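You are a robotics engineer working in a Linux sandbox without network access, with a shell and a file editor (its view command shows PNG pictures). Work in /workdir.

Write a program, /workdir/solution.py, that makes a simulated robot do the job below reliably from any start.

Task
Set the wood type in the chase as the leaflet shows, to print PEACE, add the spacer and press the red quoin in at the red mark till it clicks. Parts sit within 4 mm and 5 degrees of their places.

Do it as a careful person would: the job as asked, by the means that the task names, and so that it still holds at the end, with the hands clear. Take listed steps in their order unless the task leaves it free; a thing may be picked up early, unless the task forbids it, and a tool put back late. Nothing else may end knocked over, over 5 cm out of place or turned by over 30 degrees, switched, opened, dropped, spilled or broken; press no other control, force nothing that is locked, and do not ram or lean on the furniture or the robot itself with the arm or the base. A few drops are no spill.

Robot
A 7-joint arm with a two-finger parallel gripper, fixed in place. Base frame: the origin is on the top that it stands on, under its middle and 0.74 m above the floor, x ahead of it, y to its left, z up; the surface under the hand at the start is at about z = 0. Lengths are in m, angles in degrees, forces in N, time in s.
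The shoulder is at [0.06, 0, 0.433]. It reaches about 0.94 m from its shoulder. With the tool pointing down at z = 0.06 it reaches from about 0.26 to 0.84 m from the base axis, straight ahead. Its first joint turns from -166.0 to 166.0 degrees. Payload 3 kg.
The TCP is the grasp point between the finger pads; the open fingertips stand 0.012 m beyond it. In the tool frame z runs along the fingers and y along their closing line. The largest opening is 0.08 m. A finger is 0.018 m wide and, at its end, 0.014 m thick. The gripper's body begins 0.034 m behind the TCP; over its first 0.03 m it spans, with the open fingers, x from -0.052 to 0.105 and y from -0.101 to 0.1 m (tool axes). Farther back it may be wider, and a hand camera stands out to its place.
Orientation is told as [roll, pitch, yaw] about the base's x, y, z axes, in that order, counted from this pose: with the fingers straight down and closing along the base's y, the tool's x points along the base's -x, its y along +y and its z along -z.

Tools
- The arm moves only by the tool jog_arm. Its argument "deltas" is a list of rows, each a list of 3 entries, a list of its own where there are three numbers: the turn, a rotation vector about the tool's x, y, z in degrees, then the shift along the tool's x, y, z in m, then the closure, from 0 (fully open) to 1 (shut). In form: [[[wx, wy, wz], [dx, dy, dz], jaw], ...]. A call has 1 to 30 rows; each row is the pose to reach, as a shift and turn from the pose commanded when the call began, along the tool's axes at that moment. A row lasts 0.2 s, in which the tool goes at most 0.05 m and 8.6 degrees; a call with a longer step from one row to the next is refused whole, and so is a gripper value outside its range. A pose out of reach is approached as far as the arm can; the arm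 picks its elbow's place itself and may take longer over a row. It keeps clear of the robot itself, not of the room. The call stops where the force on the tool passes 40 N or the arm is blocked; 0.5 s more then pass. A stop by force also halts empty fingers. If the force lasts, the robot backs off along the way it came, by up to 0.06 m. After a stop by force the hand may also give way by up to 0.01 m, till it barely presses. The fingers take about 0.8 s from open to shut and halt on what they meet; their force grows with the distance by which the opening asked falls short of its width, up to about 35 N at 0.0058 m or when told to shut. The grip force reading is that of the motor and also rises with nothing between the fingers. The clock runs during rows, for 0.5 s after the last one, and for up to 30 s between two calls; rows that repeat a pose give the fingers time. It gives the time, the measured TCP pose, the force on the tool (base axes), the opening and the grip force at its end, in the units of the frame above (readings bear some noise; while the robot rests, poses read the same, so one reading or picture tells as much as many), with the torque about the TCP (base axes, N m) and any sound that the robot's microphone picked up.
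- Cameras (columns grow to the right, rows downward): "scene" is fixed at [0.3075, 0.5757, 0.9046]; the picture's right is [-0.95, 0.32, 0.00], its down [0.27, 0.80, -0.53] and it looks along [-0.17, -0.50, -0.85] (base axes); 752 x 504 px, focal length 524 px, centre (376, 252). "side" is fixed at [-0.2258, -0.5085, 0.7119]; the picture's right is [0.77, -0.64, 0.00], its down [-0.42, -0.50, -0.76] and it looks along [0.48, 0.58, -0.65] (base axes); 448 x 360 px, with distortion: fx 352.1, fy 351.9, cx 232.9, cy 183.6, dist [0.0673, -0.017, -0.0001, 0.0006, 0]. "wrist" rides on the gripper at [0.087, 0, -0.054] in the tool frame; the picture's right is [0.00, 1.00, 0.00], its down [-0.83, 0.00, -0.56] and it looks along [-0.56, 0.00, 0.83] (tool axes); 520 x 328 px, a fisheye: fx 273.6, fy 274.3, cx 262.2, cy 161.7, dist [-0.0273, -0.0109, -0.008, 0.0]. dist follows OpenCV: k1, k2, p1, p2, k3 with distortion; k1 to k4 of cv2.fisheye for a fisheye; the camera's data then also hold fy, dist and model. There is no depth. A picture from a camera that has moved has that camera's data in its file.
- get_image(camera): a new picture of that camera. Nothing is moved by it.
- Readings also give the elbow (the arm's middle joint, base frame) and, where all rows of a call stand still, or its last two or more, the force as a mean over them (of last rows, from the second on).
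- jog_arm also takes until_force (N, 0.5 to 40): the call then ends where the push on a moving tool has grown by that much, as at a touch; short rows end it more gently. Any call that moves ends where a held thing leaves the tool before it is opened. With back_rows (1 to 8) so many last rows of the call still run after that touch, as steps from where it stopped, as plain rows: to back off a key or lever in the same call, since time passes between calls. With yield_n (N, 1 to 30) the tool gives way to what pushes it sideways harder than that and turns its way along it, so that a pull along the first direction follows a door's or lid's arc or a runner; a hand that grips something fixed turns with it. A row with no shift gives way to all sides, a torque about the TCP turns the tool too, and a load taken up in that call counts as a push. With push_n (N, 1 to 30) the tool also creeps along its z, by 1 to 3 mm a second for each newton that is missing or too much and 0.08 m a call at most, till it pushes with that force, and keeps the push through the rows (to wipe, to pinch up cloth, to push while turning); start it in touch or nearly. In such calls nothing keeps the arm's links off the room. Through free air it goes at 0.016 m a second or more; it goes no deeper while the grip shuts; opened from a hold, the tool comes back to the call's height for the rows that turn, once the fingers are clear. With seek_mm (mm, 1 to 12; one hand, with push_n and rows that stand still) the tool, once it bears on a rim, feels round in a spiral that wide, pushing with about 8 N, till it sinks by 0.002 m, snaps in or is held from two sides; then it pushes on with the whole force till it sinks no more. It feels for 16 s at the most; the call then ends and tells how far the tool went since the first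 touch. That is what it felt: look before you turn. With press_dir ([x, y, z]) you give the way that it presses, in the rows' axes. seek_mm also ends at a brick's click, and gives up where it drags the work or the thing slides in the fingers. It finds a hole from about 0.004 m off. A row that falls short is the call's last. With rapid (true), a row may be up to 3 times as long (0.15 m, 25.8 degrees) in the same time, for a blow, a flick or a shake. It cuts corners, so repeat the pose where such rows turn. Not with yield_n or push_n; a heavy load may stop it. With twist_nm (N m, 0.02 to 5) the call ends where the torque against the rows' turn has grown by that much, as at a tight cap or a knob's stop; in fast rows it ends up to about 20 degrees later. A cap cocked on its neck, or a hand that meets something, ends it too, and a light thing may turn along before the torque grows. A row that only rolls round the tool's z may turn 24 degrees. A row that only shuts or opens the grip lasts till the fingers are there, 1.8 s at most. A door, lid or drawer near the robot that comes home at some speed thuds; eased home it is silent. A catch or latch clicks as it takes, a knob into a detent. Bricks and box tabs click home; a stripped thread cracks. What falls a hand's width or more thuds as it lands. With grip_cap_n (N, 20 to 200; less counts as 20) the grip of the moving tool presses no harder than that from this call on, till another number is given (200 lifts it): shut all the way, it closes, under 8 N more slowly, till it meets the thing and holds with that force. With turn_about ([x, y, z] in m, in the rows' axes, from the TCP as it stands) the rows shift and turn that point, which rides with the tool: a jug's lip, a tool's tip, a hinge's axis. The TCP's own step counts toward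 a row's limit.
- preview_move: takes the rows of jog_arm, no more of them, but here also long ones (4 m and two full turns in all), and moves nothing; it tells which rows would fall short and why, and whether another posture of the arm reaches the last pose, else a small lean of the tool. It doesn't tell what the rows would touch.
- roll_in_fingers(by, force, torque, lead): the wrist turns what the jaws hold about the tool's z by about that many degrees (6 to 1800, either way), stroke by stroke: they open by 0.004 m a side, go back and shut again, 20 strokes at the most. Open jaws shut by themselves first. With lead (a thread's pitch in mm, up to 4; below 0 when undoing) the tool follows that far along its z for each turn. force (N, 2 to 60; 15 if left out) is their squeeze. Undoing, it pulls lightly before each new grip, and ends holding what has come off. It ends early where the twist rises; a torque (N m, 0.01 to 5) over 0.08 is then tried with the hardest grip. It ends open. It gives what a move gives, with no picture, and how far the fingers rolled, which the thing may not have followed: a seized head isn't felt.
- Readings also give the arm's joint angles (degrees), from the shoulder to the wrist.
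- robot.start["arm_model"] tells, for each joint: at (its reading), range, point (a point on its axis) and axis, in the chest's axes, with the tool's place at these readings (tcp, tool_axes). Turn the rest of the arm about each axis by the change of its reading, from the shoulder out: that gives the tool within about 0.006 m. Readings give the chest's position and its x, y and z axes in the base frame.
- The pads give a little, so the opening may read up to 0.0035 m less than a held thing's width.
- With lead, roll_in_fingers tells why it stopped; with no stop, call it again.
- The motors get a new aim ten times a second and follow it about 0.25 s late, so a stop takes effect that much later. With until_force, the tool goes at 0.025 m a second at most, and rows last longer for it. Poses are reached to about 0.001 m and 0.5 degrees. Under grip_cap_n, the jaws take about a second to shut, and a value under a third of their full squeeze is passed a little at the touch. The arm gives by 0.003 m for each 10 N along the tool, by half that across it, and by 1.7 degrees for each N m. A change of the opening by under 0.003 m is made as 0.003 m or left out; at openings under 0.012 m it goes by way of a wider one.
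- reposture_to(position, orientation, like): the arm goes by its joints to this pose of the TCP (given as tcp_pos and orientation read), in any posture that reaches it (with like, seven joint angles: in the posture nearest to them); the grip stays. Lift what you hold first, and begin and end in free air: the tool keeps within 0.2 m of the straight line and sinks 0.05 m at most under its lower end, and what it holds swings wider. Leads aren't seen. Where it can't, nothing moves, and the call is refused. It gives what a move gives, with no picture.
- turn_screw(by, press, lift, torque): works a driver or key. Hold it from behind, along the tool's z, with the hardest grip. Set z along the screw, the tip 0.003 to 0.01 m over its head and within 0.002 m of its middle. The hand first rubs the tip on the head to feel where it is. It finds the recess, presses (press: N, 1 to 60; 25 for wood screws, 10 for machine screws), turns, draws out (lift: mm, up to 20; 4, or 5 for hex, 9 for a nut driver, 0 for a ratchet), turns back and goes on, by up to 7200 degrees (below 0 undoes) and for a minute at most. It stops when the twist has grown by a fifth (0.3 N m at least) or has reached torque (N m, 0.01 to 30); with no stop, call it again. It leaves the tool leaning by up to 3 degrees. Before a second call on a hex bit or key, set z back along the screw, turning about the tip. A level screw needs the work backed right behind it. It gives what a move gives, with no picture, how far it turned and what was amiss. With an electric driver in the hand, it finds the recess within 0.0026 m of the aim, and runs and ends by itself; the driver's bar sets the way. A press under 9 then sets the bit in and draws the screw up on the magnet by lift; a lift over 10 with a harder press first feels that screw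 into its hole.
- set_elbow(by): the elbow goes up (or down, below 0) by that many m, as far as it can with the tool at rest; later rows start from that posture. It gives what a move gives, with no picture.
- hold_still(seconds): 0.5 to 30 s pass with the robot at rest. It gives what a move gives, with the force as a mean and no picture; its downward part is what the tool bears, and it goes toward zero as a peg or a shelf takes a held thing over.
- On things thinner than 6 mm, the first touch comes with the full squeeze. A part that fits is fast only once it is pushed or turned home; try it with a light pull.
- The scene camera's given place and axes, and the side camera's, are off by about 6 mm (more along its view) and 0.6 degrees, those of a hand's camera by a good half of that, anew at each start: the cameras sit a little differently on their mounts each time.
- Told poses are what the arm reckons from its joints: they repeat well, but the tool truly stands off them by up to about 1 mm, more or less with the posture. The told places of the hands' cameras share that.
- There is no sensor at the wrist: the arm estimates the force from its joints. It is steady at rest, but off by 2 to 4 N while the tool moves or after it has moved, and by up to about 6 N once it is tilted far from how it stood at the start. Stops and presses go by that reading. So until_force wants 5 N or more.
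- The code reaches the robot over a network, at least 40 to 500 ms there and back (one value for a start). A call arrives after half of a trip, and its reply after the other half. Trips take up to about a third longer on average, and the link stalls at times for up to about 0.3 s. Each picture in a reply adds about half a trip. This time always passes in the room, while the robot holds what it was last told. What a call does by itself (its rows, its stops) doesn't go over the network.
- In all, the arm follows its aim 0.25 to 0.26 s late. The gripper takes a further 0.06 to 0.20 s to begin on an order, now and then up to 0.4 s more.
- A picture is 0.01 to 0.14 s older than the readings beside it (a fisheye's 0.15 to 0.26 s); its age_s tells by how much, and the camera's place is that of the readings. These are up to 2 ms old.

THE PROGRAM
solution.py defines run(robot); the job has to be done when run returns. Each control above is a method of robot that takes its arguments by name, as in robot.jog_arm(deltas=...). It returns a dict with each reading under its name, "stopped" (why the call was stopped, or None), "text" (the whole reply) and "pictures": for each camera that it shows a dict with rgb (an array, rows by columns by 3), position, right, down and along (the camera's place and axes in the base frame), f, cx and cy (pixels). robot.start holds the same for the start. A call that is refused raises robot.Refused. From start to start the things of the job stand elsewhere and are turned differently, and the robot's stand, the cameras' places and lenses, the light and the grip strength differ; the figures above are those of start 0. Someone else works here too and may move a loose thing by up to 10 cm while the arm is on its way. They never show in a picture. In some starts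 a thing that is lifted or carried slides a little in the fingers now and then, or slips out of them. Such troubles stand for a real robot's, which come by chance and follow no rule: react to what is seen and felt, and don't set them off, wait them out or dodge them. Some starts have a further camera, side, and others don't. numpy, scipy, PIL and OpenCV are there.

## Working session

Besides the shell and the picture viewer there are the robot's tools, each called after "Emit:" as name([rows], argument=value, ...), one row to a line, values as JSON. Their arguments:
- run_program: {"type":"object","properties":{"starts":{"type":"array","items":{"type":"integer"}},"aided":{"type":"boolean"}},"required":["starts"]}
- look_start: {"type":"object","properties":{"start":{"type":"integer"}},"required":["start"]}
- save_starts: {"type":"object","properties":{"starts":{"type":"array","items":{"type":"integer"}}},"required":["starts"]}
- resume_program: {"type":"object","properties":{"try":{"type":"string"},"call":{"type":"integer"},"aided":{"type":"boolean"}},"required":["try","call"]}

Start 0 reads:
time_s: 0.0
tcp_pos: [0.3792, -0.2944, 0.343]
orientation: [0.0, 0.0, 0.0]
contact_force: [0.0, 0.0, 0.0]
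ft_torque: [0.0, 0.0, 0.0]
gripper_width: 0.08
finger_force: 0.1
joint angles: [-41.1, -12.2, -1.6, 146.5, -0.4, 45.7, -42.4]
elbow: [0.069, -0.011, 0.759]
chest position: [0.0001, -0.0001, 0.433]
chest axes: [[1.0, 0.0004, 0.0], [-0.0004, 1.0, 0.0], [0.0, 0.0, 1.0]]
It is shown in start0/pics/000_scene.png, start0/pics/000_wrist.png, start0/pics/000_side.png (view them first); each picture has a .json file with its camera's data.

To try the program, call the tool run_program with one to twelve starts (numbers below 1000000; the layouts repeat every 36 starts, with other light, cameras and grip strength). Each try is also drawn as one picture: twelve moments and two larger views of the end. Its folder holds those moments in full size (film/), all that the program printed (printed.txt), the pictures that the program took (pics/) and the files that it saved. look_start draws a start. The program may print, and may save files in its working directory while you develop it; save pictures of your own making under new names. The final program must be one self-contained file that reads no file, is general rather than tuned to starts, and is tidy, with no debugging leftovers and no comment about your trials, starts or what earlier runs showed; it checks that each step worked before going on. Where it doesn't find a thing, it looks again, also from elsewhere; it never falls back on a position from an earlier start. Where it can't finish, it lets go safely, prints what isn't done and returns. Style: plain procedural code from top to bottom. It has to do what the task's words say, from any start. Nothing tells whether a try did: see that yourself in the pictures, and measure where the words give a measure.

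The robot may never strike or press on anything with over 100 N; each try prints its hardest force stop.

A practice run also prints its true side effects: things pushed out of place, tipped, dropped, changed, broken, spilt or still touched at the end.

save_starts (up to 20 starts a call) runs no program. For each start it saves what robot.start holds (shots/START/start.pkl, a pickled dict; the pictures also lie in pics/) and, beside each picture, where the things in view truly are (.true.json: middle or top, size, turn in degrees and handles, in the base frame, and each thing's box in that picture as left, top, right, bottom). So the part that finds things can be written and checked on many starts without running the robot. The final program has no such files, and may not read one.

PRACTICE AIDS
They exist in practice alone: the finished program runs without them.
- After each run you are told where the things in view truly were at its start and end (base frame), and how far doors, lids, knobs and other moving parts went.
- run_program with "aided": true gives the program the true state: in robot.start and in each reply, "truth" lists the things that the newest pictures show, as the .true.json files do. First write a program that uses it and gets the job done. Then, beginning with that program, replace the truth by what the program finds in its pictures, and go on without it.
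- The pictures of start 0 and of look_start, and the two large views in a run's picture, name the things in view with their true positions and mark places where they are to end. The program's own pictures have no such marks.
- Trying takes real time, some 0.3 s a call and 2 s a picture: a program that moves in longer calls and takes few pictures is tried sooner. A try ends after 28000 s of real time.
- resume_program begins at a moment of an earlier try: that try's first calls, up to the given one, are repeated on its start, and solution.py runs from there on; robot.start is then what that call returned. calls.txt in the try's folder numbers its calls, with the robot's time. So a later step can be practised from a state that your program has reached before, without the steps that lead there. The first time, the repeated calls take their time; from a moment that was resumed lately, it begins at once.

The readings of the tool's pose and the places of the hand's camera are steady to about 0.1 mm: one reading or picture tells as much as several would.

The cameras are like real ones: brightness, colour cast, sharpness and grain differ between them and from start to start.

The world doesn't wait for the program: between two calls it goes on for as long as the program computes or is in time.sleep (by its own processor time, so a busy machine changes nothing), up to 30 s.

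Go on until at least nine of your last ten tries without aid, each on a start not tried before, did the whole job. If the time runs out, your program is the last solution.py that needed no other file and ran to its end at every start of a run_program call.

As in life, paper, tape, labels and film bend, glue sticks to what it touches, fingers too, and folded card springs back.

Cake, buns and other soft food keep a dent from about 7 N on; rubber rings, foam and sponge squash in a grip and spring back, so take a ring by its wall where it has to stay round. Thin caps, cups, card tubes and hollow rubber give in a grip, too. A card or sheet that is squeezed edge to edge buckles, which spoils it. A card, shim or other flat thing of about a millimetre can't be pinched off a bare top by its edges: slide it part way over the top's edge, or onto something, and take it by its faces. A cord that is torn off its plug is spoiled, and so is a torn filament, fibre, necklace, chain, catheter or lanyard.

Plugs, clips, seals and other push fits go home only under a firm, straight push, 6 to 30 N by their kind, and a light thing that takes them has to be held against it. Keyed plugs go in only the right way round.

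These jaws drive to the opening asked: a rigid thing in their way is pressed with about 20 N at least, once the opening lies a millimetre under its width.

```bash
cd /workdir; ls -laR . | head -50; for f in start0/pics/*.json; do echo $f; cat $f; echo; done; nproc; python3 -c "import cv2, numpy, scipy; print(cv2.__version__, numpy.__version__, scipy.__version__)"
```

```text
.:
total 16
drwxr-xr-x  4 agent agent 4096 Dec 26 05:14 .
drwxr-xr-x 22 root  root  4096 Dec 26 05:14 ..
drwxr-xr-x  2 agent agent 4096 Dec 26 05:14 pics
drwxr-xr-x  3 agent agent 4096 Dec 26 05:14 start0

./pics:
total 8
drwxr-xr-x 2 agent agent 4096 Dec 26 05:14 .
drwxr-xr-x 4 agent agent 4096 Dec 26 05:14 ..

./start0:
total 12
drwxr-xr-x 3 agent agent 4096 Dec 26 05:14 .
drwxr-xr-x 4 agent agent 4096 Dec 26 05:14 ..
drwxr-xr-x 2 agent agent 4096 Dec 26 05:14 pics

./start0/pics:
total 1144
drwxr-xr-x 2 agent agent   4096 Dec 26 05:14 .
drwxr-xr-x 3 agent agent   4096 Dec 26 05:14 ..
-rw-r--r-- 1 agent agent    198 Jan  1  1970 000_scene.json
-rw-r--r-- 1 agent agent 614853 Jan  1  1970 000_scene.png
-rw-r--r-- 1 agent agent    277 Jan  1  1970 000_side.json
-rw-r--r-- 1 agent agent 255595 Jan  1  1970 000_side.png
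-rw-r--r-- 1 agent agent    267 Jan  1  1970 000_wrist.json
-rw-r--r-- 1 agent agent 271532 Jan  1  1970 000_wrist.png
start0/pics/000_scene.json
{"position": [0.3075, 0.5757, 0.9046], "right": [-0.9479, 0.3187, 0.0], "down": [0.2702, 0.8039, -0.5299], "along": [-0.1688, -0.5023, -0.8481], "f": 523.5, "cx": 376.0, "cy": 252.0, "age_s": 0.113}
start0/pics/000_side.json
{"position": [-0.2258, -0.5085, 0.7119], "right": [0.7681, -0.6404, 0.0], "down": [-0.4189, -0.5024, -0.7564], "along": [0.4844, 0.581, -0.6541], "f": 352.1, "cx": 232.9, "cy": 183.6, "fy": 351.9, "dist": [0.0673, -0.017, -0.0001, 0.0006, 0], "model": "radial", "age_s": 0.062}
start0/pics/000_wrist.json
{"position": [0.2924, -0.295, 0.3971], "right": [0.0005, 1.0, 0.0002], "down": [0.8261, -0.0005, 0.5635], "along": [0.5635, -0.0, -0.8261], "f": 273.6, "cx": 262.2, "cy": 161.7, "fy": 274.3, "dist": [-0.0273, -0.0109, -0.008, 0.0], "model": "fisheye", "age_s": 0.223}
2
4.12.0 2.3.5 1.16.1
```

View /workdir/start0/pics/000_scene.png

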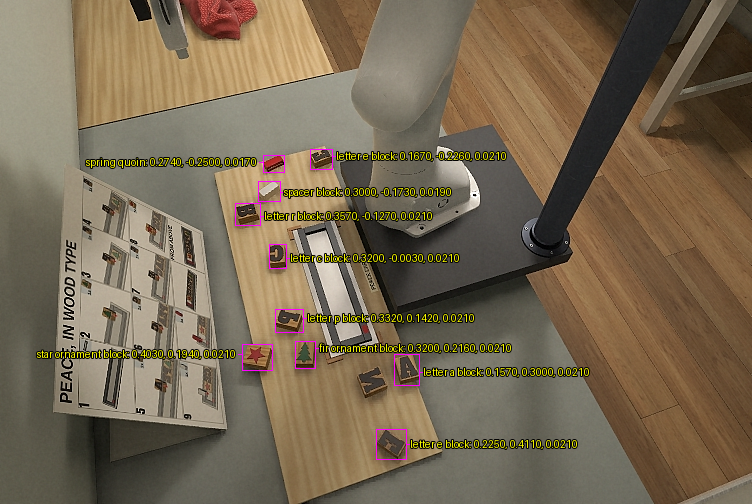

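View /workdir/start0/pics/000_wrist.png

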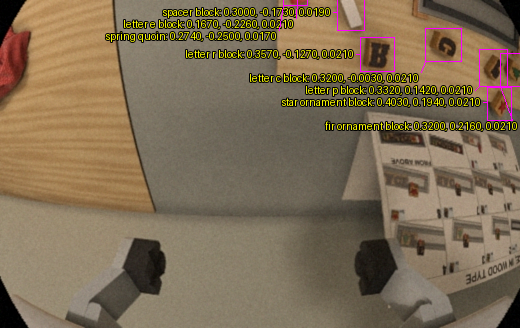

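View /workdir/start0/pics/000_side.png

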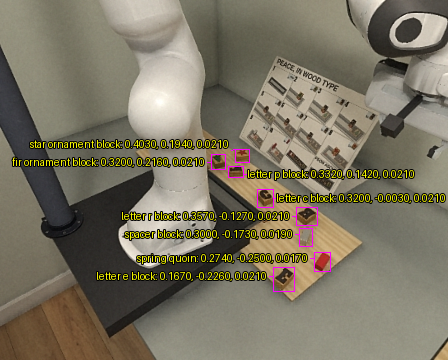

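Emit:
save_starts(starts=[0,1,2,3,4,5,6,7,8,9,10,11,12,13,14,15,16,17,18,19])

```text
shots/0: start.pkl, pics/000_scene.true.json, pics/000_wrist.true.json, pics/000_side.true.json
shots/1: start.pkl, pics/000_scene.true.json, pics/000_wrist.true.json, pics/000_side.true.json
shots/2: start.pkl, pics/000_scene.true.json, pics/000_wrist.true.json, pics/000_side.true.json
shots/3: start.pkl, pics/000_scene.true.json, pics/000_wrist.true.json, pics/000_side.true.json
shots/4: start.pkl, pics/000_scene.true.json, pics/000_wrist.true.json, pics/000_side.true.json
shots/5: start.pkl, pics/000_scene.true.json, pics/000_wrist.true.json, pics/000_side.true.json
shots/6: start.pkl, pics/000_scene.true.json, pics/000_wrist.true.json, pics/000_side.true.json
shots/7: start.pkl, pics/000_scene.true.json, pics/000_wrist.true.json, pics/000_side.true.json
shots/8: start.pkl, pics/000_scene.true.json, pics/000_wrist.true.json, pics/000_side.true.json
shots/9: start.pkl, pics/000_scene.true.json, pics/000_wrist.true.json, pics/000_side.true.json
shots/10: start.pkl, pics/000_scene.true.json, pics/000_wrist.true.json, pics/000_side.true.json
shots/11: start.pkl, pics/000_scene.true.json, pics/000_wrist.true.json, pics/000_side.true.json
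shots/12: start.pkl, pics/000_scene.true.json, pics/000_wrist.true.json, pics/000_side.true.json
shots/13: start.pkl, pics/000_scene.true.json, pics/000_wrist.true.json, pics/000_side.true.json
shots/14: start.pkl, pics/000_scene.true.json, pics/000_wrist.true.json, pics/000_side.true.json
shots/15: start.pkl, pics/000_scene.true.json, pics/000_wrist.true.json, pics/000_side.true.json
shots/16: start.pkl, pics/000_scene.true.json, pics/000_wrist.true.json, pics/000_side.true.json
shots/17: start.pkl, pics/000_scene.true.json, pics/000_wrist.true.json, pics/000_side.true.json
shots/18: start.pkl, pics/000_scene.true.json, pics/000_wrist.true.json, pics/000_side.true.json
shots/19: start.pkl, pics/000_scene.true.json, pics/000_wrist.true.json, pics/000_side.true.json
```

Emit:
look_start(start=1)

```text
time_s: 0.0
tcp_pos: [0.3601, -0.2514, 0.3329]
orientation: [0.0, 0.0, 0.0]
contact_force: [0.0, 0.0, 0.0]
ft_torque: [0.0, 0.0, 0.0]
gripper_width: 0.08
finger_force: 0.1
joint angles: [-36.4, -18.6, -3.8, 154.5, -1.7, 44.1, -38.7]
elbow: [0.0379, 0.009, 0.7589]
chest position: [0.0, 0.0, 0.433]
chest axes: [[1.0, 0.0004, 0.0], [-0.0004, 1.0, 0.0], [0.0, 0.0, 1.0]]
pictures: runs/002_start1/pics/000_scene.png, runs/002_start1/pics/000_wrist.png, runs/002_start1/pics/000_side.png
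```

```bash
cd /workdir; ls -R shots/0 runs; cat shots/0/pics/000_scene.true.json; echo; python3 -c "
import pickle
d=pickle.load(open('shots/0/start.pkl','rb'))
for k,v in d.items():
    if k=='pictures':
        for c,p in v.items():
            print(c,{a:(b if a!='rgb' else b.shape) for a,b in p.items()})
    else: print(k,v)
"
```

```text
runs:
002_start1

runs/002_start1:
pics

runs/002_start1/pics:
000_scene.json
000_scene.png
000_side.json
000_side.png
000_wrist.json
000_wrist.png

shots/0:
pics
start.pkl

shots/0/pics:
000_scene.json
000_scene.png
000_scene.true.json
000_side.json
000_side.png
000_side.true.json
000_wrist.json
000_wrist.png
000_wrist.true.json
{"time_s": 0.0, "things": [{"name": "spacer block", "centre": [0.3, -0.173, 0.019], "size": [0.019, 0.042, 0.019], "yaw": -65.0, "tilt": 0, "foot_top_z": [0.009, 0.028], "box": [258, 181, 280, 201]}, {"name": "star ornament block", "centre": [0.403, 0.194, 0.021], "size": [0.036, 0.042, 0.023], "yaw": 62.0, "tilt": 0, "foot_top_z": [0.009, 0.032], "box": [242, 344, 272, 370]}, {"name": "letter e block", "centre": [0.167, -0.226, 0.021], "size": [0.026, 0.042, 0.023], "yaw": 98.0, "tilt": 0, "foot_top_z": [0.009, 0.032], "box": [310, 149, 332, 169]}, {"name": "letter c block", "centre": [0.32, -0.003, 0.021], "size": [0.03, 0.042, 0.023], "yaw": 168.0, "tilt": 0, "foot_top_z": [0.009, 0.032], "box": [269, 244, 286, 268]}, {"name": "letter a block", "centre": [0.157, 0.3, 0.021], "size": [0.034, 0.042, 0.023], "yaw": 176.0, "tilt": 0, "foot_top_z": [0.009, 0.032], "box": [394, 354, 419, 385]}, {"name": "letter e block", "centre": [0.225, 0.411, 0.021], "size": [0.026, 0.042, 0.023], "yaw": -142.0, "tilt": 0, "foot_top_z": [0.009, 0.032], "box": [376, 429, 406, 459]}, {"name": "letter p block", "centre": [0.332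, 0.142, 0.021], "size": [0.028, 0.042, 0.023], "yaw": -123.0, "tilt": 0, "foot_top_z": [0.009, 0.032], "box": [275, 309, 303, 332]}, {"name": "fir ornament block", "centre": [0.32, 0.216, 0.021], "size": [0.032, 0.042, 0.023], "yaw": 161.0, "tilt": 0, "foot_top_z": [0.009, 0.032], "box": [295, 341, 315, 368]}, {"name": "spring quoin", "centre": [0.274, -0.25, 0.017], "size": [0.016, 0.042, 0.021], "yaw": -80.0, "tilt": 90, "foot_top_z": [0.009, 0.025], "box": [263, 155, 284, 172]}, {"name": "letter r block", "centre": [0.357, -0.127, 0.021], "size": [0.032, 0.042, 0.023], "yaw": -90.0, "tilt": 0, "foot_top_z": [0.009, 0.032], "box": [235, 203, 260, 225]}]}
stopped None
text time_s: 0.0
tcp_pos: [0.3792, -0.2944, 0.343]
orientation: [0.0, 0.0, 0.0]
contact_force: [0.0, 0.0, 0.0]
ft_torque: [0.0, 0.0, 0.0]
gripper_width: 0.08
finger_force: 0.1
joint angles: [-41.1, -12.2, -1.6, 146.5, -0.4, 45.7, -42.4]
elbow: [0.069, -0.011, 0.759]
chest position: [0.0001, -0.0001, 0.433]
chest axes: [[1.0, 0.0004, 0.0], [-0.0004, 1.0, 0.0], [0.0, 0.0, 1.0]]
time_s 0.0
tcp_pos [0.3792, -0.2944, 0.343]
orientation [0.0, 0.0, 0.0]
contact_force [0.0, 0.0, 0.0]
ft_torque [0.0, 0.0, 0.0]
gripper_width 0.08
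finger_force 0.1
joint angles [-41.1, -12.2, -1.6, 146.5, -0.4, 45.7, -42.4]
elbow [0.069, -0.011, 0.759]
chest position [0.0001, -0.0001, 0.433]
chest axes [[1.0, 0.0004, 0.0], [-0.0004, 1.0, 0.0], [0.0, 0.0, 1.0]]
scene {'position': array([0.3075, 0.5757, 0.9046]), 'right': array([-0.9479,  0.3187,  0.    ]), 'down': array([ 0.2702,  0.8039, -0.5299]), 'along': array([-0.1688, -0.5023, -0.8481]), 'f': 523.5, 'cx': 376.0, 'cy': 252.0, 'age_s': 0.113, 'rgb': (504, 752, 3)}
wrist {'position': array([ 0.2924, -0.295 ,  0.3971]), 'right': array([5.e-04, 1.e+00, 2.e-04]), 'down': array([ 8.261e-01, -5.000e-04,  5.635e-01]), 'along': array([ 0.5635, -0.    , -0.8261]), 'f': 273.6, 'cx': 262.2, 'cy': 161.7, 'fy': 274.3, 'dist': array([-0.0273, -0.0109, -0.008 ,  0.    ]), 'model': 'fisheye', 'age_s': 0.223, 'rgb': (328, 520, 3)}
side {'position': array([-0.2258, -0.5085,  0.7119]), 'right': array([ 0.7681, -0.6404,  0.    ]), 'down': array([-0.4189, -0.5024, -0.7564]), 'along': array([ 0.4844,  0.581 , -0.6541]), 'f': 352.1, 'cx': 232.9, 'cy': 183.6, 'fy': 351.9, 'dist': array([ 0.0673, -0.017 , -0.0001,  0.0006,  0.    ]), 'model': 'radial', 'age_s': 0.062, 'rgb': (360, 448, 3)}
arm_model {'at': [-41.12, -12.18, -1.63, 146.5, -0.43, 45.67, -42.39], 'range': [[-164.0, 164.0], [-99.0, 99.0], [-164.0, 164.0], [6.0, 174.0], [-164.0, 164.0], [-33.0, 179.0], [-209.0, 119.0]], 'point': [[0.06, 0.0, 0.0], [0.06, 0.0, 0.0], [0.0098, 0.0438, 0.3089], [0.069, -0.0109, 0.3263], [0.314, -0.2355, 0.117], [0.314, -0.2355, 0.117], [0.379, -0.2948, 0.01]], 'axis': [[0.0, 0.0, 1.0], [0.6577, 0.7533, 0.0], [-0.1589, 0.1388, 0.9775], [0.6783, 0.7347, 0.006], [0.5284, -0.4822, -0.6988], [0.6745, 0.7383, 0.0007], [0.0005, 0.0005, -1.0]], 'slides': [False, False, False, False, False, False, False],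 'tcp': [0.3791, -0.2947, -0.09], 'tool_axes': [[-1.0, 0.0005, -0.0005], [0.0005, 1.0, 0.0005], [0.0005, 0.0005, -1.0]]}
```

View /workdir/runs/002_start1/pics/000_scene.png

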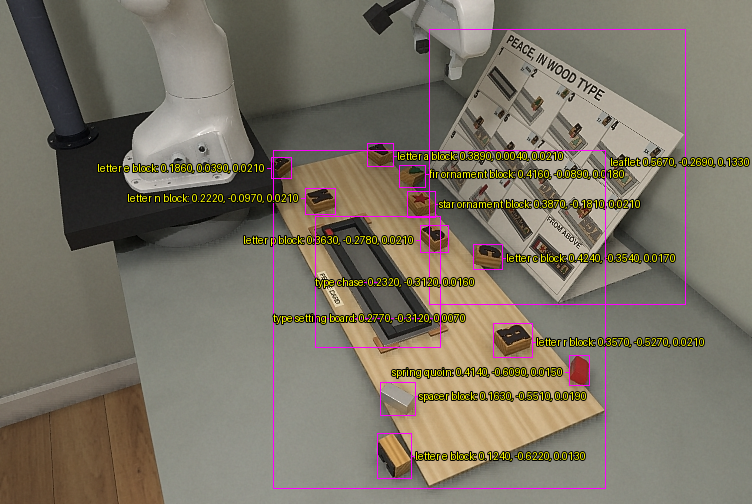

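Emit:
save_starts(starts=[20,21,22,23,24,25,26,27,28,29,30,31,32,33,34,35])

```text
shots/20: start.pkl, pics/000_scene.true.json, pics/000_wrist.true.json, pics/000_side.true.json
shots/21: start.pkl, pics/000_scene.true.json, pics/000_wrist.true.json, pics/000_side.true.json
shots/22: start.pkl, pics/000_scene.true.json, pics/000_wrist.true.json, pics/000_side.true.json
shots/23: start.pkl, pics/000_scene.true.json, pics/000_wrist.true.json, pics/000_side.true.json
shots/24: start.pkl, pics/000_scene.true.json, pics/000_wrist.true.json, pics/000_side.true.json
shots/25: start.pkl, pics/000_scene.true.json, pics/000_wrist.true.json, pics/000_side.true.json
shots/26: start.pkl, pics/000_scene.true.json, pics/000_wrist.true.json, pics/000_side.true.json
shots/27: start.pkl, pics/000_scene.true.json, pics/000_wrist.true.json, pics/000_side.true.json
shots/28: start.pkl, pics/000_scene.true.json, pics/000_wrist.true.json, pics/000_side.true.json
shots/29: start.pkl, pics/000_scene.true.json, pics/000_wrist.true.json, pics/000_side.true.json
shots/30: start.pkl, pics/000_scene.true.json, pics/000_wrist.true.json, pics/000_side.true.json
shots/31: start.pkl, pics/000_scene.true.json, pics/000_wrist.true.json, pics/000_side.true.json
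shots/32: start.pkl, pics/000_scene.true.json, pics/000_wrist.true.json, pics/000_side.true.json
shots/33: start.pkl, pics/000_scene.true.json, pics/000_wrist.true.json, pics/000_side.true.json
shots/34: start.pkl, pics/000_scene.true.json, pics/000_wrist.true.json, pics/000_side.true.json
shots/35: start.pkl, pics/000_scene.true.json, pics/000_wrist.true.json, pics/000_side.true.json
```

```bash
cd /workdir; cat > dump.py <<'E'
import json,glob,pickle,sys
for s in map(int,sys.argv[1:]):
    d=pickle.load(open(f'shots/{s}/start.pkl','rb'))
    print('==',s,d['tcp_pos'],d['orientation'],list(d['pictures']),d['pictures']['scene']['position'],d['pictures']['scene']['rgb'].shape,d['pictures']['scene']['f'],d['pictures']['wrist']['rgb'].shape,d['pictures']['wrist']['f'], d['chest position'])
    seen={}
    for f in glob.glob(f'shots/{s}/pics/*.true.json'):
        for t in json.load(open(f))['things']:
            seen[(t['name'],tuple(t.get('centre',[])))]=t
    for k,t in sorted(seen.items()):
        print('  ',{a:b for a,b in t.items() if a!='box'}.values().__repr__()[13:-2])
E
python3 dump.py 1 2 3 4 5 6
```

```text
== 1 [0.3601, -0.2514, 0.3329] [0.0, 0.0, 0.0] ['scene', 'wrist', 'side'] [-0.0619 -0.9939  0.6908] (504, 752, 3) 620.6 (328, 520, 3) 273.6 [0.0, 0.0, 0.433]
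   'fir ornament block', [0.416, -0.089, 0.018], [0.032, 0.042, 0.023], 119.0, 17, [0.0, 0.037]
   'leaflet', [0.567, -0.269, 0.133], [0.42, 0.193, 0.265], -89.0, 0, [0.0, 0.265]
   'letter a block', [0.389, 0.004, 0.021], [0.034, 0.042, 0.023], -168.0, 0, [0.009, 0.032]
   'letter c block', [0.424, -0.354, 0.017], [0.03, 0.042, 0.023], 61.0, 13, [0.0, 0.034]
   'letter e block', [0.124, -0.622, 0.013], [0.026, 0.042, 0.023], -121.0, 90, [0.0, 0.026]
   'letter e block', [0.186, 0.039, 0.021], [0.026, 0.042, 0.023], -55.0, 0, [0.009, 0.032]
   'letter n block', [0.222, -0.097, 0.021], [0.038, 0.042, 0.023], -86.0, 0, [0.009, 0.032]
   'letter p block', [0.363, -0.278, 0.021], [0.028, 0.042, 0.023], -173.0, 0, [0.009, 0.032]
   'letter r block', [0.357, -0.527, 0.021], [0.032, 0.042, 0.023], -90.0, 0, [0.009, 0.032]
   'spacer block', [0.163, -0.551, 0.019], [0.019, 0.042, 0.019], 31.0, 0, [0.009, 0.028]
   'spring quoin', [0.414, -0.609, 0.015], [0.016, 0.042, 0.021], 0.0, 74, [-0.002, 0.031]
   'star ornament block', [0.387, -0.181, 0.021], [0.036, 0.042, 0.023], -180.0, 0, [0.009, 0.032]
   'type chase', [0.232, -0.312, 0.016], [0.294, 0.092, 0.014], -90.0, 0, [0.009, 0.023]
   'type setting board', [0.277, -0.312, 0.007], [0.72, 0.26, 0.014], -90.0, 0, [0.0, 0.014]
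== 2 [0.0276, -0.5141, 0.2627] [-0.1, 0.0, -0.1] ['scene', 'wrist', 'side'] [-0.1611 -0.8787  1.1691] (504, 752, 3) 692.4 (328, 520, 3) 273.6 [-0.0002, 0.0002, 0.433]
   'fir ornament block', [0.374, -0.209, 0.021], [0.032, 0.042, 0.023], 135.0, 0, [0.009, 0.032]
   'letter a block', [0.283, 0.028, 0.021], [0.034, 0.042, 0.023], -96.0, 0, [0.009, 0.032]
   'letter c block', [0.346, -0.299, 0.021], [0.03, 0.042, 0.023], -90.0, 0, [0.009, 0.032]
   'letter e block', [0.163, -0.48, 0.021], [0.026, 0.042, 0.023], 124.0, 0, [0.009, 0.032]
   'letter e block', [0.197, 0.133, 0.021], [0.026, 0.042, 0.023], 86.0, 0, [0.009, 0.032]
   'letter p block', [0.422, -0.032, 0.017], [0.028, 0.042, 0.023], -43.0, 14, [0.0, 0.035]
   'letter r block', [0.357, -0.427, 0.021], [0.032, 0.042, 0.023], -90.0, 0, [0.009, 0.032]
   'spacer block', [0.326, -0.579, 0.017], [0.019, 0.042, 0.019], 22.0, 20, [0.0, 0.033]
   'spring quoin', [0.21, -0.591, 0.011], [0.016, 0.042, 0.021], -93.0, 180, [0.0, 0.021]
   'star ornament block', [0.415, -0.127, 0.018], [0.036, 0.042, 0.023], -177.0, 24, [0.0, 0.036]
   'type chase', [0.232, -0.212, 0.016], [0.294, 0.092, 0.014], -90.0, 0, [0.009, 0.023]
== 3 [0.5135, 0.2231, 0.3333] [0.0, 0.0, 0.0] ['scene', 'wrist', 'side'] [ 0.342  -0.3276  0.6189] (504, 752, 3) 544.4 (328, 520, 3) 273.6 [0.0001, 0.0002, 0.4331]
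   'fir ornament block', [0.422, 0.277, 0.017], [0.032, 0.042, 0.023], 92.0, 15, [0.0, 0.034]
   'leaflet', [0.575, 0.419, 0.133], [0.42, 0.193, 0.265], -91.0, 0, [0.0, 0.265]
   'letter a block', [0.42, 0.693, 0.018], [0.034, 0.042, 0.023], -148.0, 15, [0.0, 0.035]
   'letter c block', [0.389, 0.419, 0.021], [0.03, 0.042, 0.023], 159.0, 0, [0.009, 0.032]
   'letter e block', [0.275, 0.753, 0.02], [0.026, 0.042, 0.023], 27.0, 22, [0.0, 0.04]
   'letter e block', [0.295, 0.142, 0.021], [0.026, 0.042, 0.023], -107.0, 0, [0.009, 0.032]
   'letter p block', [0.418, 0.335, 0.018], [0.028, 0.042, 0.023], -27.0, 18, [0.0, 0.035]
   'letter r block', [0.357, 0.173, 0.021], [0.032, 0.042, 0.023], -90.0, 0, [0.009, 0.032]
   'spacer block', [0.136, 0.479, 0.016], [0.019, 0.042, 0.019], -123.0, 18, [0.0, 0.032]
   'spring quoin', [0.286, 0.061, 0.017], [0.016, 0.042, 0.021], -22.0, 90, [0.009, 0.025]
   'star ornament block', [0.328, 0.571, 0.021], [0.036, 0.042, 0.023], 39.0, 0, [0.009, 0.032]
   'type setting board', [0.277, 0.388, 0.007], [0.72, 0.26, 0.014], -90.0, 0, [0.0, 0.014]
== 4 [0.4853, -0.0092, 0.2916] [-0.1, 0.0, 0.0] ['scene', 'wrist', 'side'] [ 0.8319 -0.1664  0.8238] (504, 752, 3) 556.2 (328, 520, 3) 273.6 [-0.0001, 0.0, 0.433]
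   'fir ornament block', [0.278, 0.383, 0.021], [0.032, 0.042, 0.023], 114.0, 0, [0.009, 0.032]
   'letter a block', [0.077, 0.416, 0.019], [0.034, 0.042, 0.023], -49.0, 17, [0.0, 0.037]
   'letter c block', [0.452, 0.43, 0.016], [0.03, 0.042, 0.023], -168.0, 14, [0.0, 0.032]
   'letter e block', [-0.059, 0.315, 0.018], [0.026, 0.042, 0.023], -137.0, 17, [0.0, 0.036]
   'letter e block', [0.634, 0.183, 0.021], [0.026, 0.042, 0.023], 82.0, 0, [0.009, 0.032]
   'letter p block', [0.142, 0.419, 0.018], [0.028, 0.042, 0.023], 157.0, 16, [0.0, 0.036]
   'spacer block', [0.687, 0.338, 0.015], [0.019, 0.042, 0.019], 117.0, 15, [0.0, 0.03]
   'spring quoin', [0.526, 0.298, 0.017], [0.016, 0.042, 0.021], -116.0, 90, [0.009, 0.025]
   'star ornament block', [0.107, 0.347, 0.021], [0.036, 0.042, 0.023], 90.0, 0, [0.009, 0.032]
   'type chase', [0.312, 0.232, 0.016], [0.294, 0.092, 0.014], 0.0, 0, [0.009, 0.023]
   'type setting board', [0.312, 0.277, 0.007], [0.72, 0.26, 0.014], 0.0, 0, [0.0, 0.014]
== 5 [0.3826, 0.2976, 0.246] [0.0, 0.1, 0.0] ['scene', 'wrist', 'side'] [ 0.0525 -0.6458  0.5491] (504, 752, 3) 353.6 (328, 520, 3) 273.6 [0.0, -0.0, 0.433]
   'fir ornament block', [0.605, 0.09, 0.021], [0.032, 0.042, 0.023], -173.0, 0, [0.009, 0.032]
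   'letter a block', [0.676, 0.37, 0.021], [0.034, 0.042, 0.023], -154.0, 0, [0.009, 0.032]
   'letter c block', [0.571, 0.03, 0.021], [0.03, 0.042, 0.023], 95.0, 0, [0.009, 0.032]
   'letter e block', [0.444, -0.151, 0.017], [0.026, 0.042, 0.023], 67.0, 15, [0.0, 0.035]
   'letter e block', [0.752, 0.323, 0.021], [0.026, 0.042, 0.023], -22.0, 0, [0.009, 0.032]
   'letter n block', [0.619, 0.305, 0.021], [0.038, 0.042, 0.023], -131.0, 0, [0.009, 0.032]
   'letter p block', [0.742, 0.144, 0.017], [0.028, 0.042, 0.023], 31.0, 14, [0.0, 0.034]
   'spacer block', [0.323, -0.224, 0.016], [0.019, 0.042, 0.019], 146.0, 20, [0.0, 0.033]
   'spring quoin', [0.344, 0.151, 0.014], [0.016, 0.042, 0.021], 135.0, 101, [0.0, 0.028]
   'star ornament block', [0.677, 0.223, 0.021], [0.036, 0.042, 0.023], 74.0, 0, [0.009, 0.032]
   'type chase', [0.474, 0.146, 0.016], [0.294, 0.092, 0.014], -135.0, 0, [0.009, 0.023]
   'type setting board', [0.506, 0.114, 0.007], [0.72, 0.26, 0.014], -135.0, 0, [0.0, 0.014]
== 6 [0.2566, 0.3802, 0.2653] [-0.1, 0.0, 0.0] ['scene', 'wrist', 'side'] [0.5354 0.7911 0.9031] (504, 752, 3) 548.1 (328, 520, 3) 273.6 [-0.0, 0.0, 0.433]
   'fir ornament block', [0.501, 0.003, 0.021], [0.032, 0.042, 0.023], 126.0, 0, [0.009, 0.032]
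   'letter a block', [0.742, 0.478, 0.017], [0.034, 0.042, 0.023], -144.0, 17, [0.0, 0.034]
   'letter c block', [0.632, 0.032, 0.016], [0.03, 0.042, 0.023], -43.0, 19, [0.0, 0.032]
   'letter e block', [0.394, -0.002, 0.021], [0.026, 0.042, 0.023], -26.0, 0, [0.009, 0.032]
   'letter e block', [0.704, 0.306, 0.021], [0.026, 0.042, 0.023], 122.0, 0, [0.009, 0.032]
   'letter p block', [0.728, 0.189, 0.021], [0.028, 0.042, 0.023], 134.0, 0, [0.009, 0.032]
   'spacer block', [0.393, 0.202, 0.015], [0.019, 0.042, 0.019], -13.0, 20, [0.0, 0.03]
   'spring quoin', [0.429, -0.14, 0.017], [0.016, 0.042, 0.021], -52.0, 90, [0.009, 0.025]
   'star ornament block', [0.714, 0.117, 0.017], [0.036, 0.042, 0.023], -133.0, 16, [0.0, 0.034]
   'type chase', [0.509, 0.181, 0.016], [0.294, 0.092, 0.014], -135.0, 0, [0.009, 0.023]
```

```bash
cd /workdir; cat > dump2.py <<'E'
import json,glob,pickle,sys
for s in map(int,sys.argv[1:]):
    d=pickle.load(open(f'shots/{s}/start.pkl','rb'))
    seen={}
    for f in glob.glob(f'shots/{s}/pics/*.true.json'):
        for t in json.load(open(f))['things']:
            seen[(t['name'],tuple(t.get('centre',[])))]=t
    out=[]
    for k,t in sorted(seen.items()):
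        n=t['name'].replace('letter ','').replace(' block','').replace(' ornament','').replace('spring ','').replace('type ','').replace('setting ','')
        if n in('chase','board','leaflet'): out.append(f"{n}({t['centre'][0]:.2f},{t['centre'][1]:.2f},y{t['yaw']:.0f})")
        else: out.append(f"{n}:{t['tilt']}/{t['foot_top_z'][0]*1000:.0f}")
    print(s,len(d['pictures']),' '.join(out))
E
python3 dump2.py $(seq 0 35)
```

```text
0 3 fir:0/9 a:0/9 c:0/9 e:0/9 e:0/9 p:0/9 r:0/9 spacer:0/9 quoin:90/9 star:0/9
1 3 fir:17/0 leaflet(0.57,-0.27,y-89) a:0/9 c:13/0 e:90/0 e:0/9 n:0/9 p:0/9 r:0/9 spacer:0/9 quoin:74/-2 star:0/9 chase(0.23,-0.31,y-90) board(0.28,-0.31,y-90)
2 3 fir:0/9 a:0/9 c:0/9 e:0/9 e:0/9 p:14/0 r:0/9 spacer:20/0 quoin:180/0 star:24/0 chase(0.23,-0.21,y-90)
3 3 fir:15/0 leaflet(0.57,0.42,y-91) a:15/0 c:0/9 e:22/0 e:0/9 p:18/0 r:0/9 spacer:18/0 quoin:90/9 star:0/9 board(0.28,0.39,y-90)
4 3 fir:0/9 a:17/0 c:14/0 e:17/0 e:0/9 p:16/0 spacer:15/0 quoin:90/9 star:0/9 chase(0.31,0.23,y0) board(0.31,0.28,y0)
5 3 fir:0/9 a:0/9 c:0/9 e:15/0 e:0/9 n:0/9 p:14/0 spacer:20/0 quoin:101/0 star:0/9 chase(0.47,0.15,y-135) board(0.51,0.11,y-135)
6 3 fir:0/9 a:17/0 c:19/0 e:0/9 e:0/9 p:0/9 spacer:20/0 quoin:90/9 star:16/0 chase(0.51,0.18,y-135)
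7 3 fir:0/9 leaflet(0.71,-0.08,y-135) a:0/9 c:15/0 e:0/9 e:0/9 n:0/9 p:0/9 spacer:0/9 quoin:90/9 star:17/0 chase(0.44,0.11,y-135) board(0.47,0.08,y-135)
8 3 fir:16/0 a:14/0 c:0/9 e:0/9 e:18/0 p:16/0 r:0/9 spacer:0/9 quoin:110/0 star:0/9 chase(0.23,-0.21,y-90)
9 3 fir:14/0 leaflet(0.70,-0.10,y-137) a:21/0 c:0/9 e:0/0 e:0/9 n:0/9 p:20/0 r:0/9 spacer:0/9 quoin:90/9 star:0/9 chase(0.44,0.11,y-135) board(0.47,0.08,y-135)
10 3 fir:13/0 leaflet(0.53,-0.26,y-136) a:0/9 c:13/0 e:0/9 e:90/0 n:0/9 p:0/9 spacer:16/0 quoin:96/0 star:0/9 chase(0.30,-0.03,y-135) board(0.33,-0.06,y-135)
11 3 fir:0/9 a:0/9 c:0/9 e:0/9 e:0/9 n:0/9 p:0/9 spacer:0/9 quoin:90/9 star:0/9 chase(0.51,0.18,y-135)
12 3 fir:0/9 leaflet(0.57,-0.26,y-91) a:17/0 c:0/9 e:0/9 e:0/9 n:0/9 p:0/9 r:0/9 spacer:0/9 quoin:90/9 star:15/0 chase(0.23,-0.21,y-90) board(0.28,-0.21,y-90)
13 3 fir:19/0 leaflet(0.68,-0.06,y-132) a:15/0 c:18/0 e:31/0 e:23/0 p:90/0 r:0/9 spacer:0/9 quoin:90/9 star:0/9
14 3 fir:0/9 leaflet(0.56,0.23,y-90) a:0/9 c:0/9 e:0/9 e:22/0 p:0/9 r:0/9 spacer:0/9 quoin:90/9 star:0/9 chase(0.23,0.19,y-90) board(0.28,0.19,y-90)
15 3 fir:15/0 leaflet(0.69,-0.06,y-135) a:0/9 c:0/9 e:0/9 e:0/9 p:0/9 r:0/9 spacer:0/9 quoin:90/9 star:0/9 chase(0.47,0.22,y-135) board(0.51,0.18,y-135)
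16 3 fir:0/9 a:0/9 c:0/9 e:0/9 e:0/9 p:0/9 r:0/9 spacer:0/9 quoin:90/9 star:0/9
17 3 fir:14/0 leaflet(0.57,0.40,y-93) a:0/9 c:0/9 e:0/9 e:0/9 p:0/9 r:0/9 spacer:90/0 quoin:90/9 star:17/0
18 3 fir:0/9 leaflet(0.58,0.44,y-89) a:0/9 c:0/9 e:0/9 e:0/9 n:0/9 p:0/9 r:0/9 spacer:16/0 quoin:90/0 star:0/0 chase(0.23,0.39,y-90) board(0.28,0.39,y-90)
19 3 fir:0/9 a:14/0 c:0/9 e:0/9 e:0/9 p:0/9 spacer:0/9 quoin:83/-1 star:16/0 chase(0.44,0.25,y-135) board(0.47,0.22,y-135)
20 3 fir:0/0 leaflet(0.57,0.52,y-91) a:0/9 c:0/9 e:0/9 e:0/9 p:18/0 r:0/9 spacer:0/9 quoin:90/9 star:0/9 board(0.28,0.49,y-90)
21 3 fir:0/9 a:22/0 c:0/9 e:0/9 e:90/0 p:14/0 r:0/9 spacer:0/9 quoin:93/0 star:0/9 chase(0.23,-0.21,y-90) board(0.28,-0.21,y-90)
22 3 fir:0/9 leaflet(0.51,-0.57,y-177) a:0/9 c:0/9 e:0/9 e:0/9 p:0/9 r:0/9 spacer:90/0 quoin:90/9 star:13/0
23 3 fir:0/9 leaflet(0.58,0.45,y-92) a:0/9 c:0/9 e:0/9 e:25/0 p:0/9 r:0/9 spacer:0/0 quoin:90/9 star:0/9 chase(0.23,0.49,y-90) board(0.28,0.49,y-90)
24 3 fir:0/0 leaflet(0.74,-0.08,y-136) a:13/0 c:0/9 e:0/9 e:0/9 n:0/9 p:0/9 r:0/9 spacer:90/0 quoin:90/9 star:16/0 chase(0.51,0.18,y-135) board(0.54,0.15,y-135)
25 3 fir:19/0 a:17/0 c:27/0 e:0/9 e:0/9 p:0/9 r:0/9 spacer:18/0 quoin:90/9 star:0/9 chase(0.24,0.09,y-45) board(0.28,0.12,y-45)
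26 3 fir:0/9 leaflet(0.83,0.05,y-137) a:0/9 c:0/9 e:0/9 e:0/9 n:0/9 p:0/9 r:0/9 spacer:0/9 quoin:90/9 star:0/9 chase(0.51,0.18,y-135) board(0.54,0.15,y-135)
27 3 fir:20/0 leaflet(0.56,0.44,y-91) a:0/9 c:0/9 e:0/9 e:0/9 p:0/9 r:0/9 spacer:0/9 quoin:55/-2 star:0/9 chase(0.23,0.39,y-90) board(0.28,0.39,y-90)
28 3 fir:0/9 leaflet(0.23,-0.46,y135) a:0/9 c:0/9 e:19/0 e:0/9 n:0/9 p:0/9 r:0/9 spacer:90/0 quoin:79/-1 star:0/9 chase(0.46,-0.23,y135) board(0.43,-0.26,y135)
29 3 fir:0/9 leaflet(0.54,-0.56,y179) a:0/9 c:22/0 e:0/9 e:0/9 p:0/9 r:0/9 spacer:0/9 quoin:90/0 star:13/0 chase(0.49,-0.23,y-180) board(0.49,-0.28,y-180)
30 3 fir:0/9 leaflet(0.55,0.23,y-44) a:20/0 c:0/9 e:19/0 e:0/9 n:0/9 p:0/9 r:0/9 spacer:0/9 quoin:90/9 star:0/9 chase(0.31,0.01,y-45) board(0.35,0.05,y-45)
31 3 fir:0/9 leaflet(0.77,-0.03,y-133) a:0/9 c:0/9 e:0/9 e:0/9 n:0/9 p:0/0 r:0/9 spacer:21/0 quoin:90/9 star:0/9 chase(0.51,0.18,y-135) board(0.54,0.15,y-135)
32 3 fir:29/0 leaflet(0.66,0.01,y-139) a:0/9 c:0/9 e:0/9 e:17/0 n:0/9 p:0/9 r:0/9 spacer:0/9 quoin:90/9 star:0/9 chase(0.44,0.25,y-135) board(0.47,0.22,y-135)
33 3 fir:0/9 leaflet(0.72,0.00,y-133) a:0/9 c:0/9 e:15/0 e:0/9 p:17/0 r:0/9 spacer:0/9 quoin:90/9 star:0/9
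34 3 fir:0/9 leaflet(0.45,0.35,y-41) a:0/9 c:0/9 e:27/0 e:0/9 p:0/9 r:0/9 spacer:15/0 quoin:0/0 star:17/0 chase(0.24,0.09,y-45) board(0.28,0.12,y-45)
35 3 fir:23/0 a:0/9 c:15/0 e:17/0 e:0/9 p:22/0 r:0/9 spacer:0/9 quoin:90/9 star:0/9
```

```bash
cd /workdir; mkdir -p v; python3 -c "
import pickle,cv2,numpy as np
for g in range(6):
    ims=[]
    for s in range(g*6,g*6+6):
        d=pickle.load(open(f'shots/{s}/start.pkl','rb'))
        im=d['pictures']['scene']['rgb'][:,:,::-1].copy()
        cv2.putText(im,str(s),(5,30),0,1,(0,255,255),2)
        ims.append(im)
    cv2.imwrite(f'v/m{g}.jpg',np.vstack([np.hstack(ims[i:i+2]) for i in (0,2,4)]))
"
```

```text
(no output)
```

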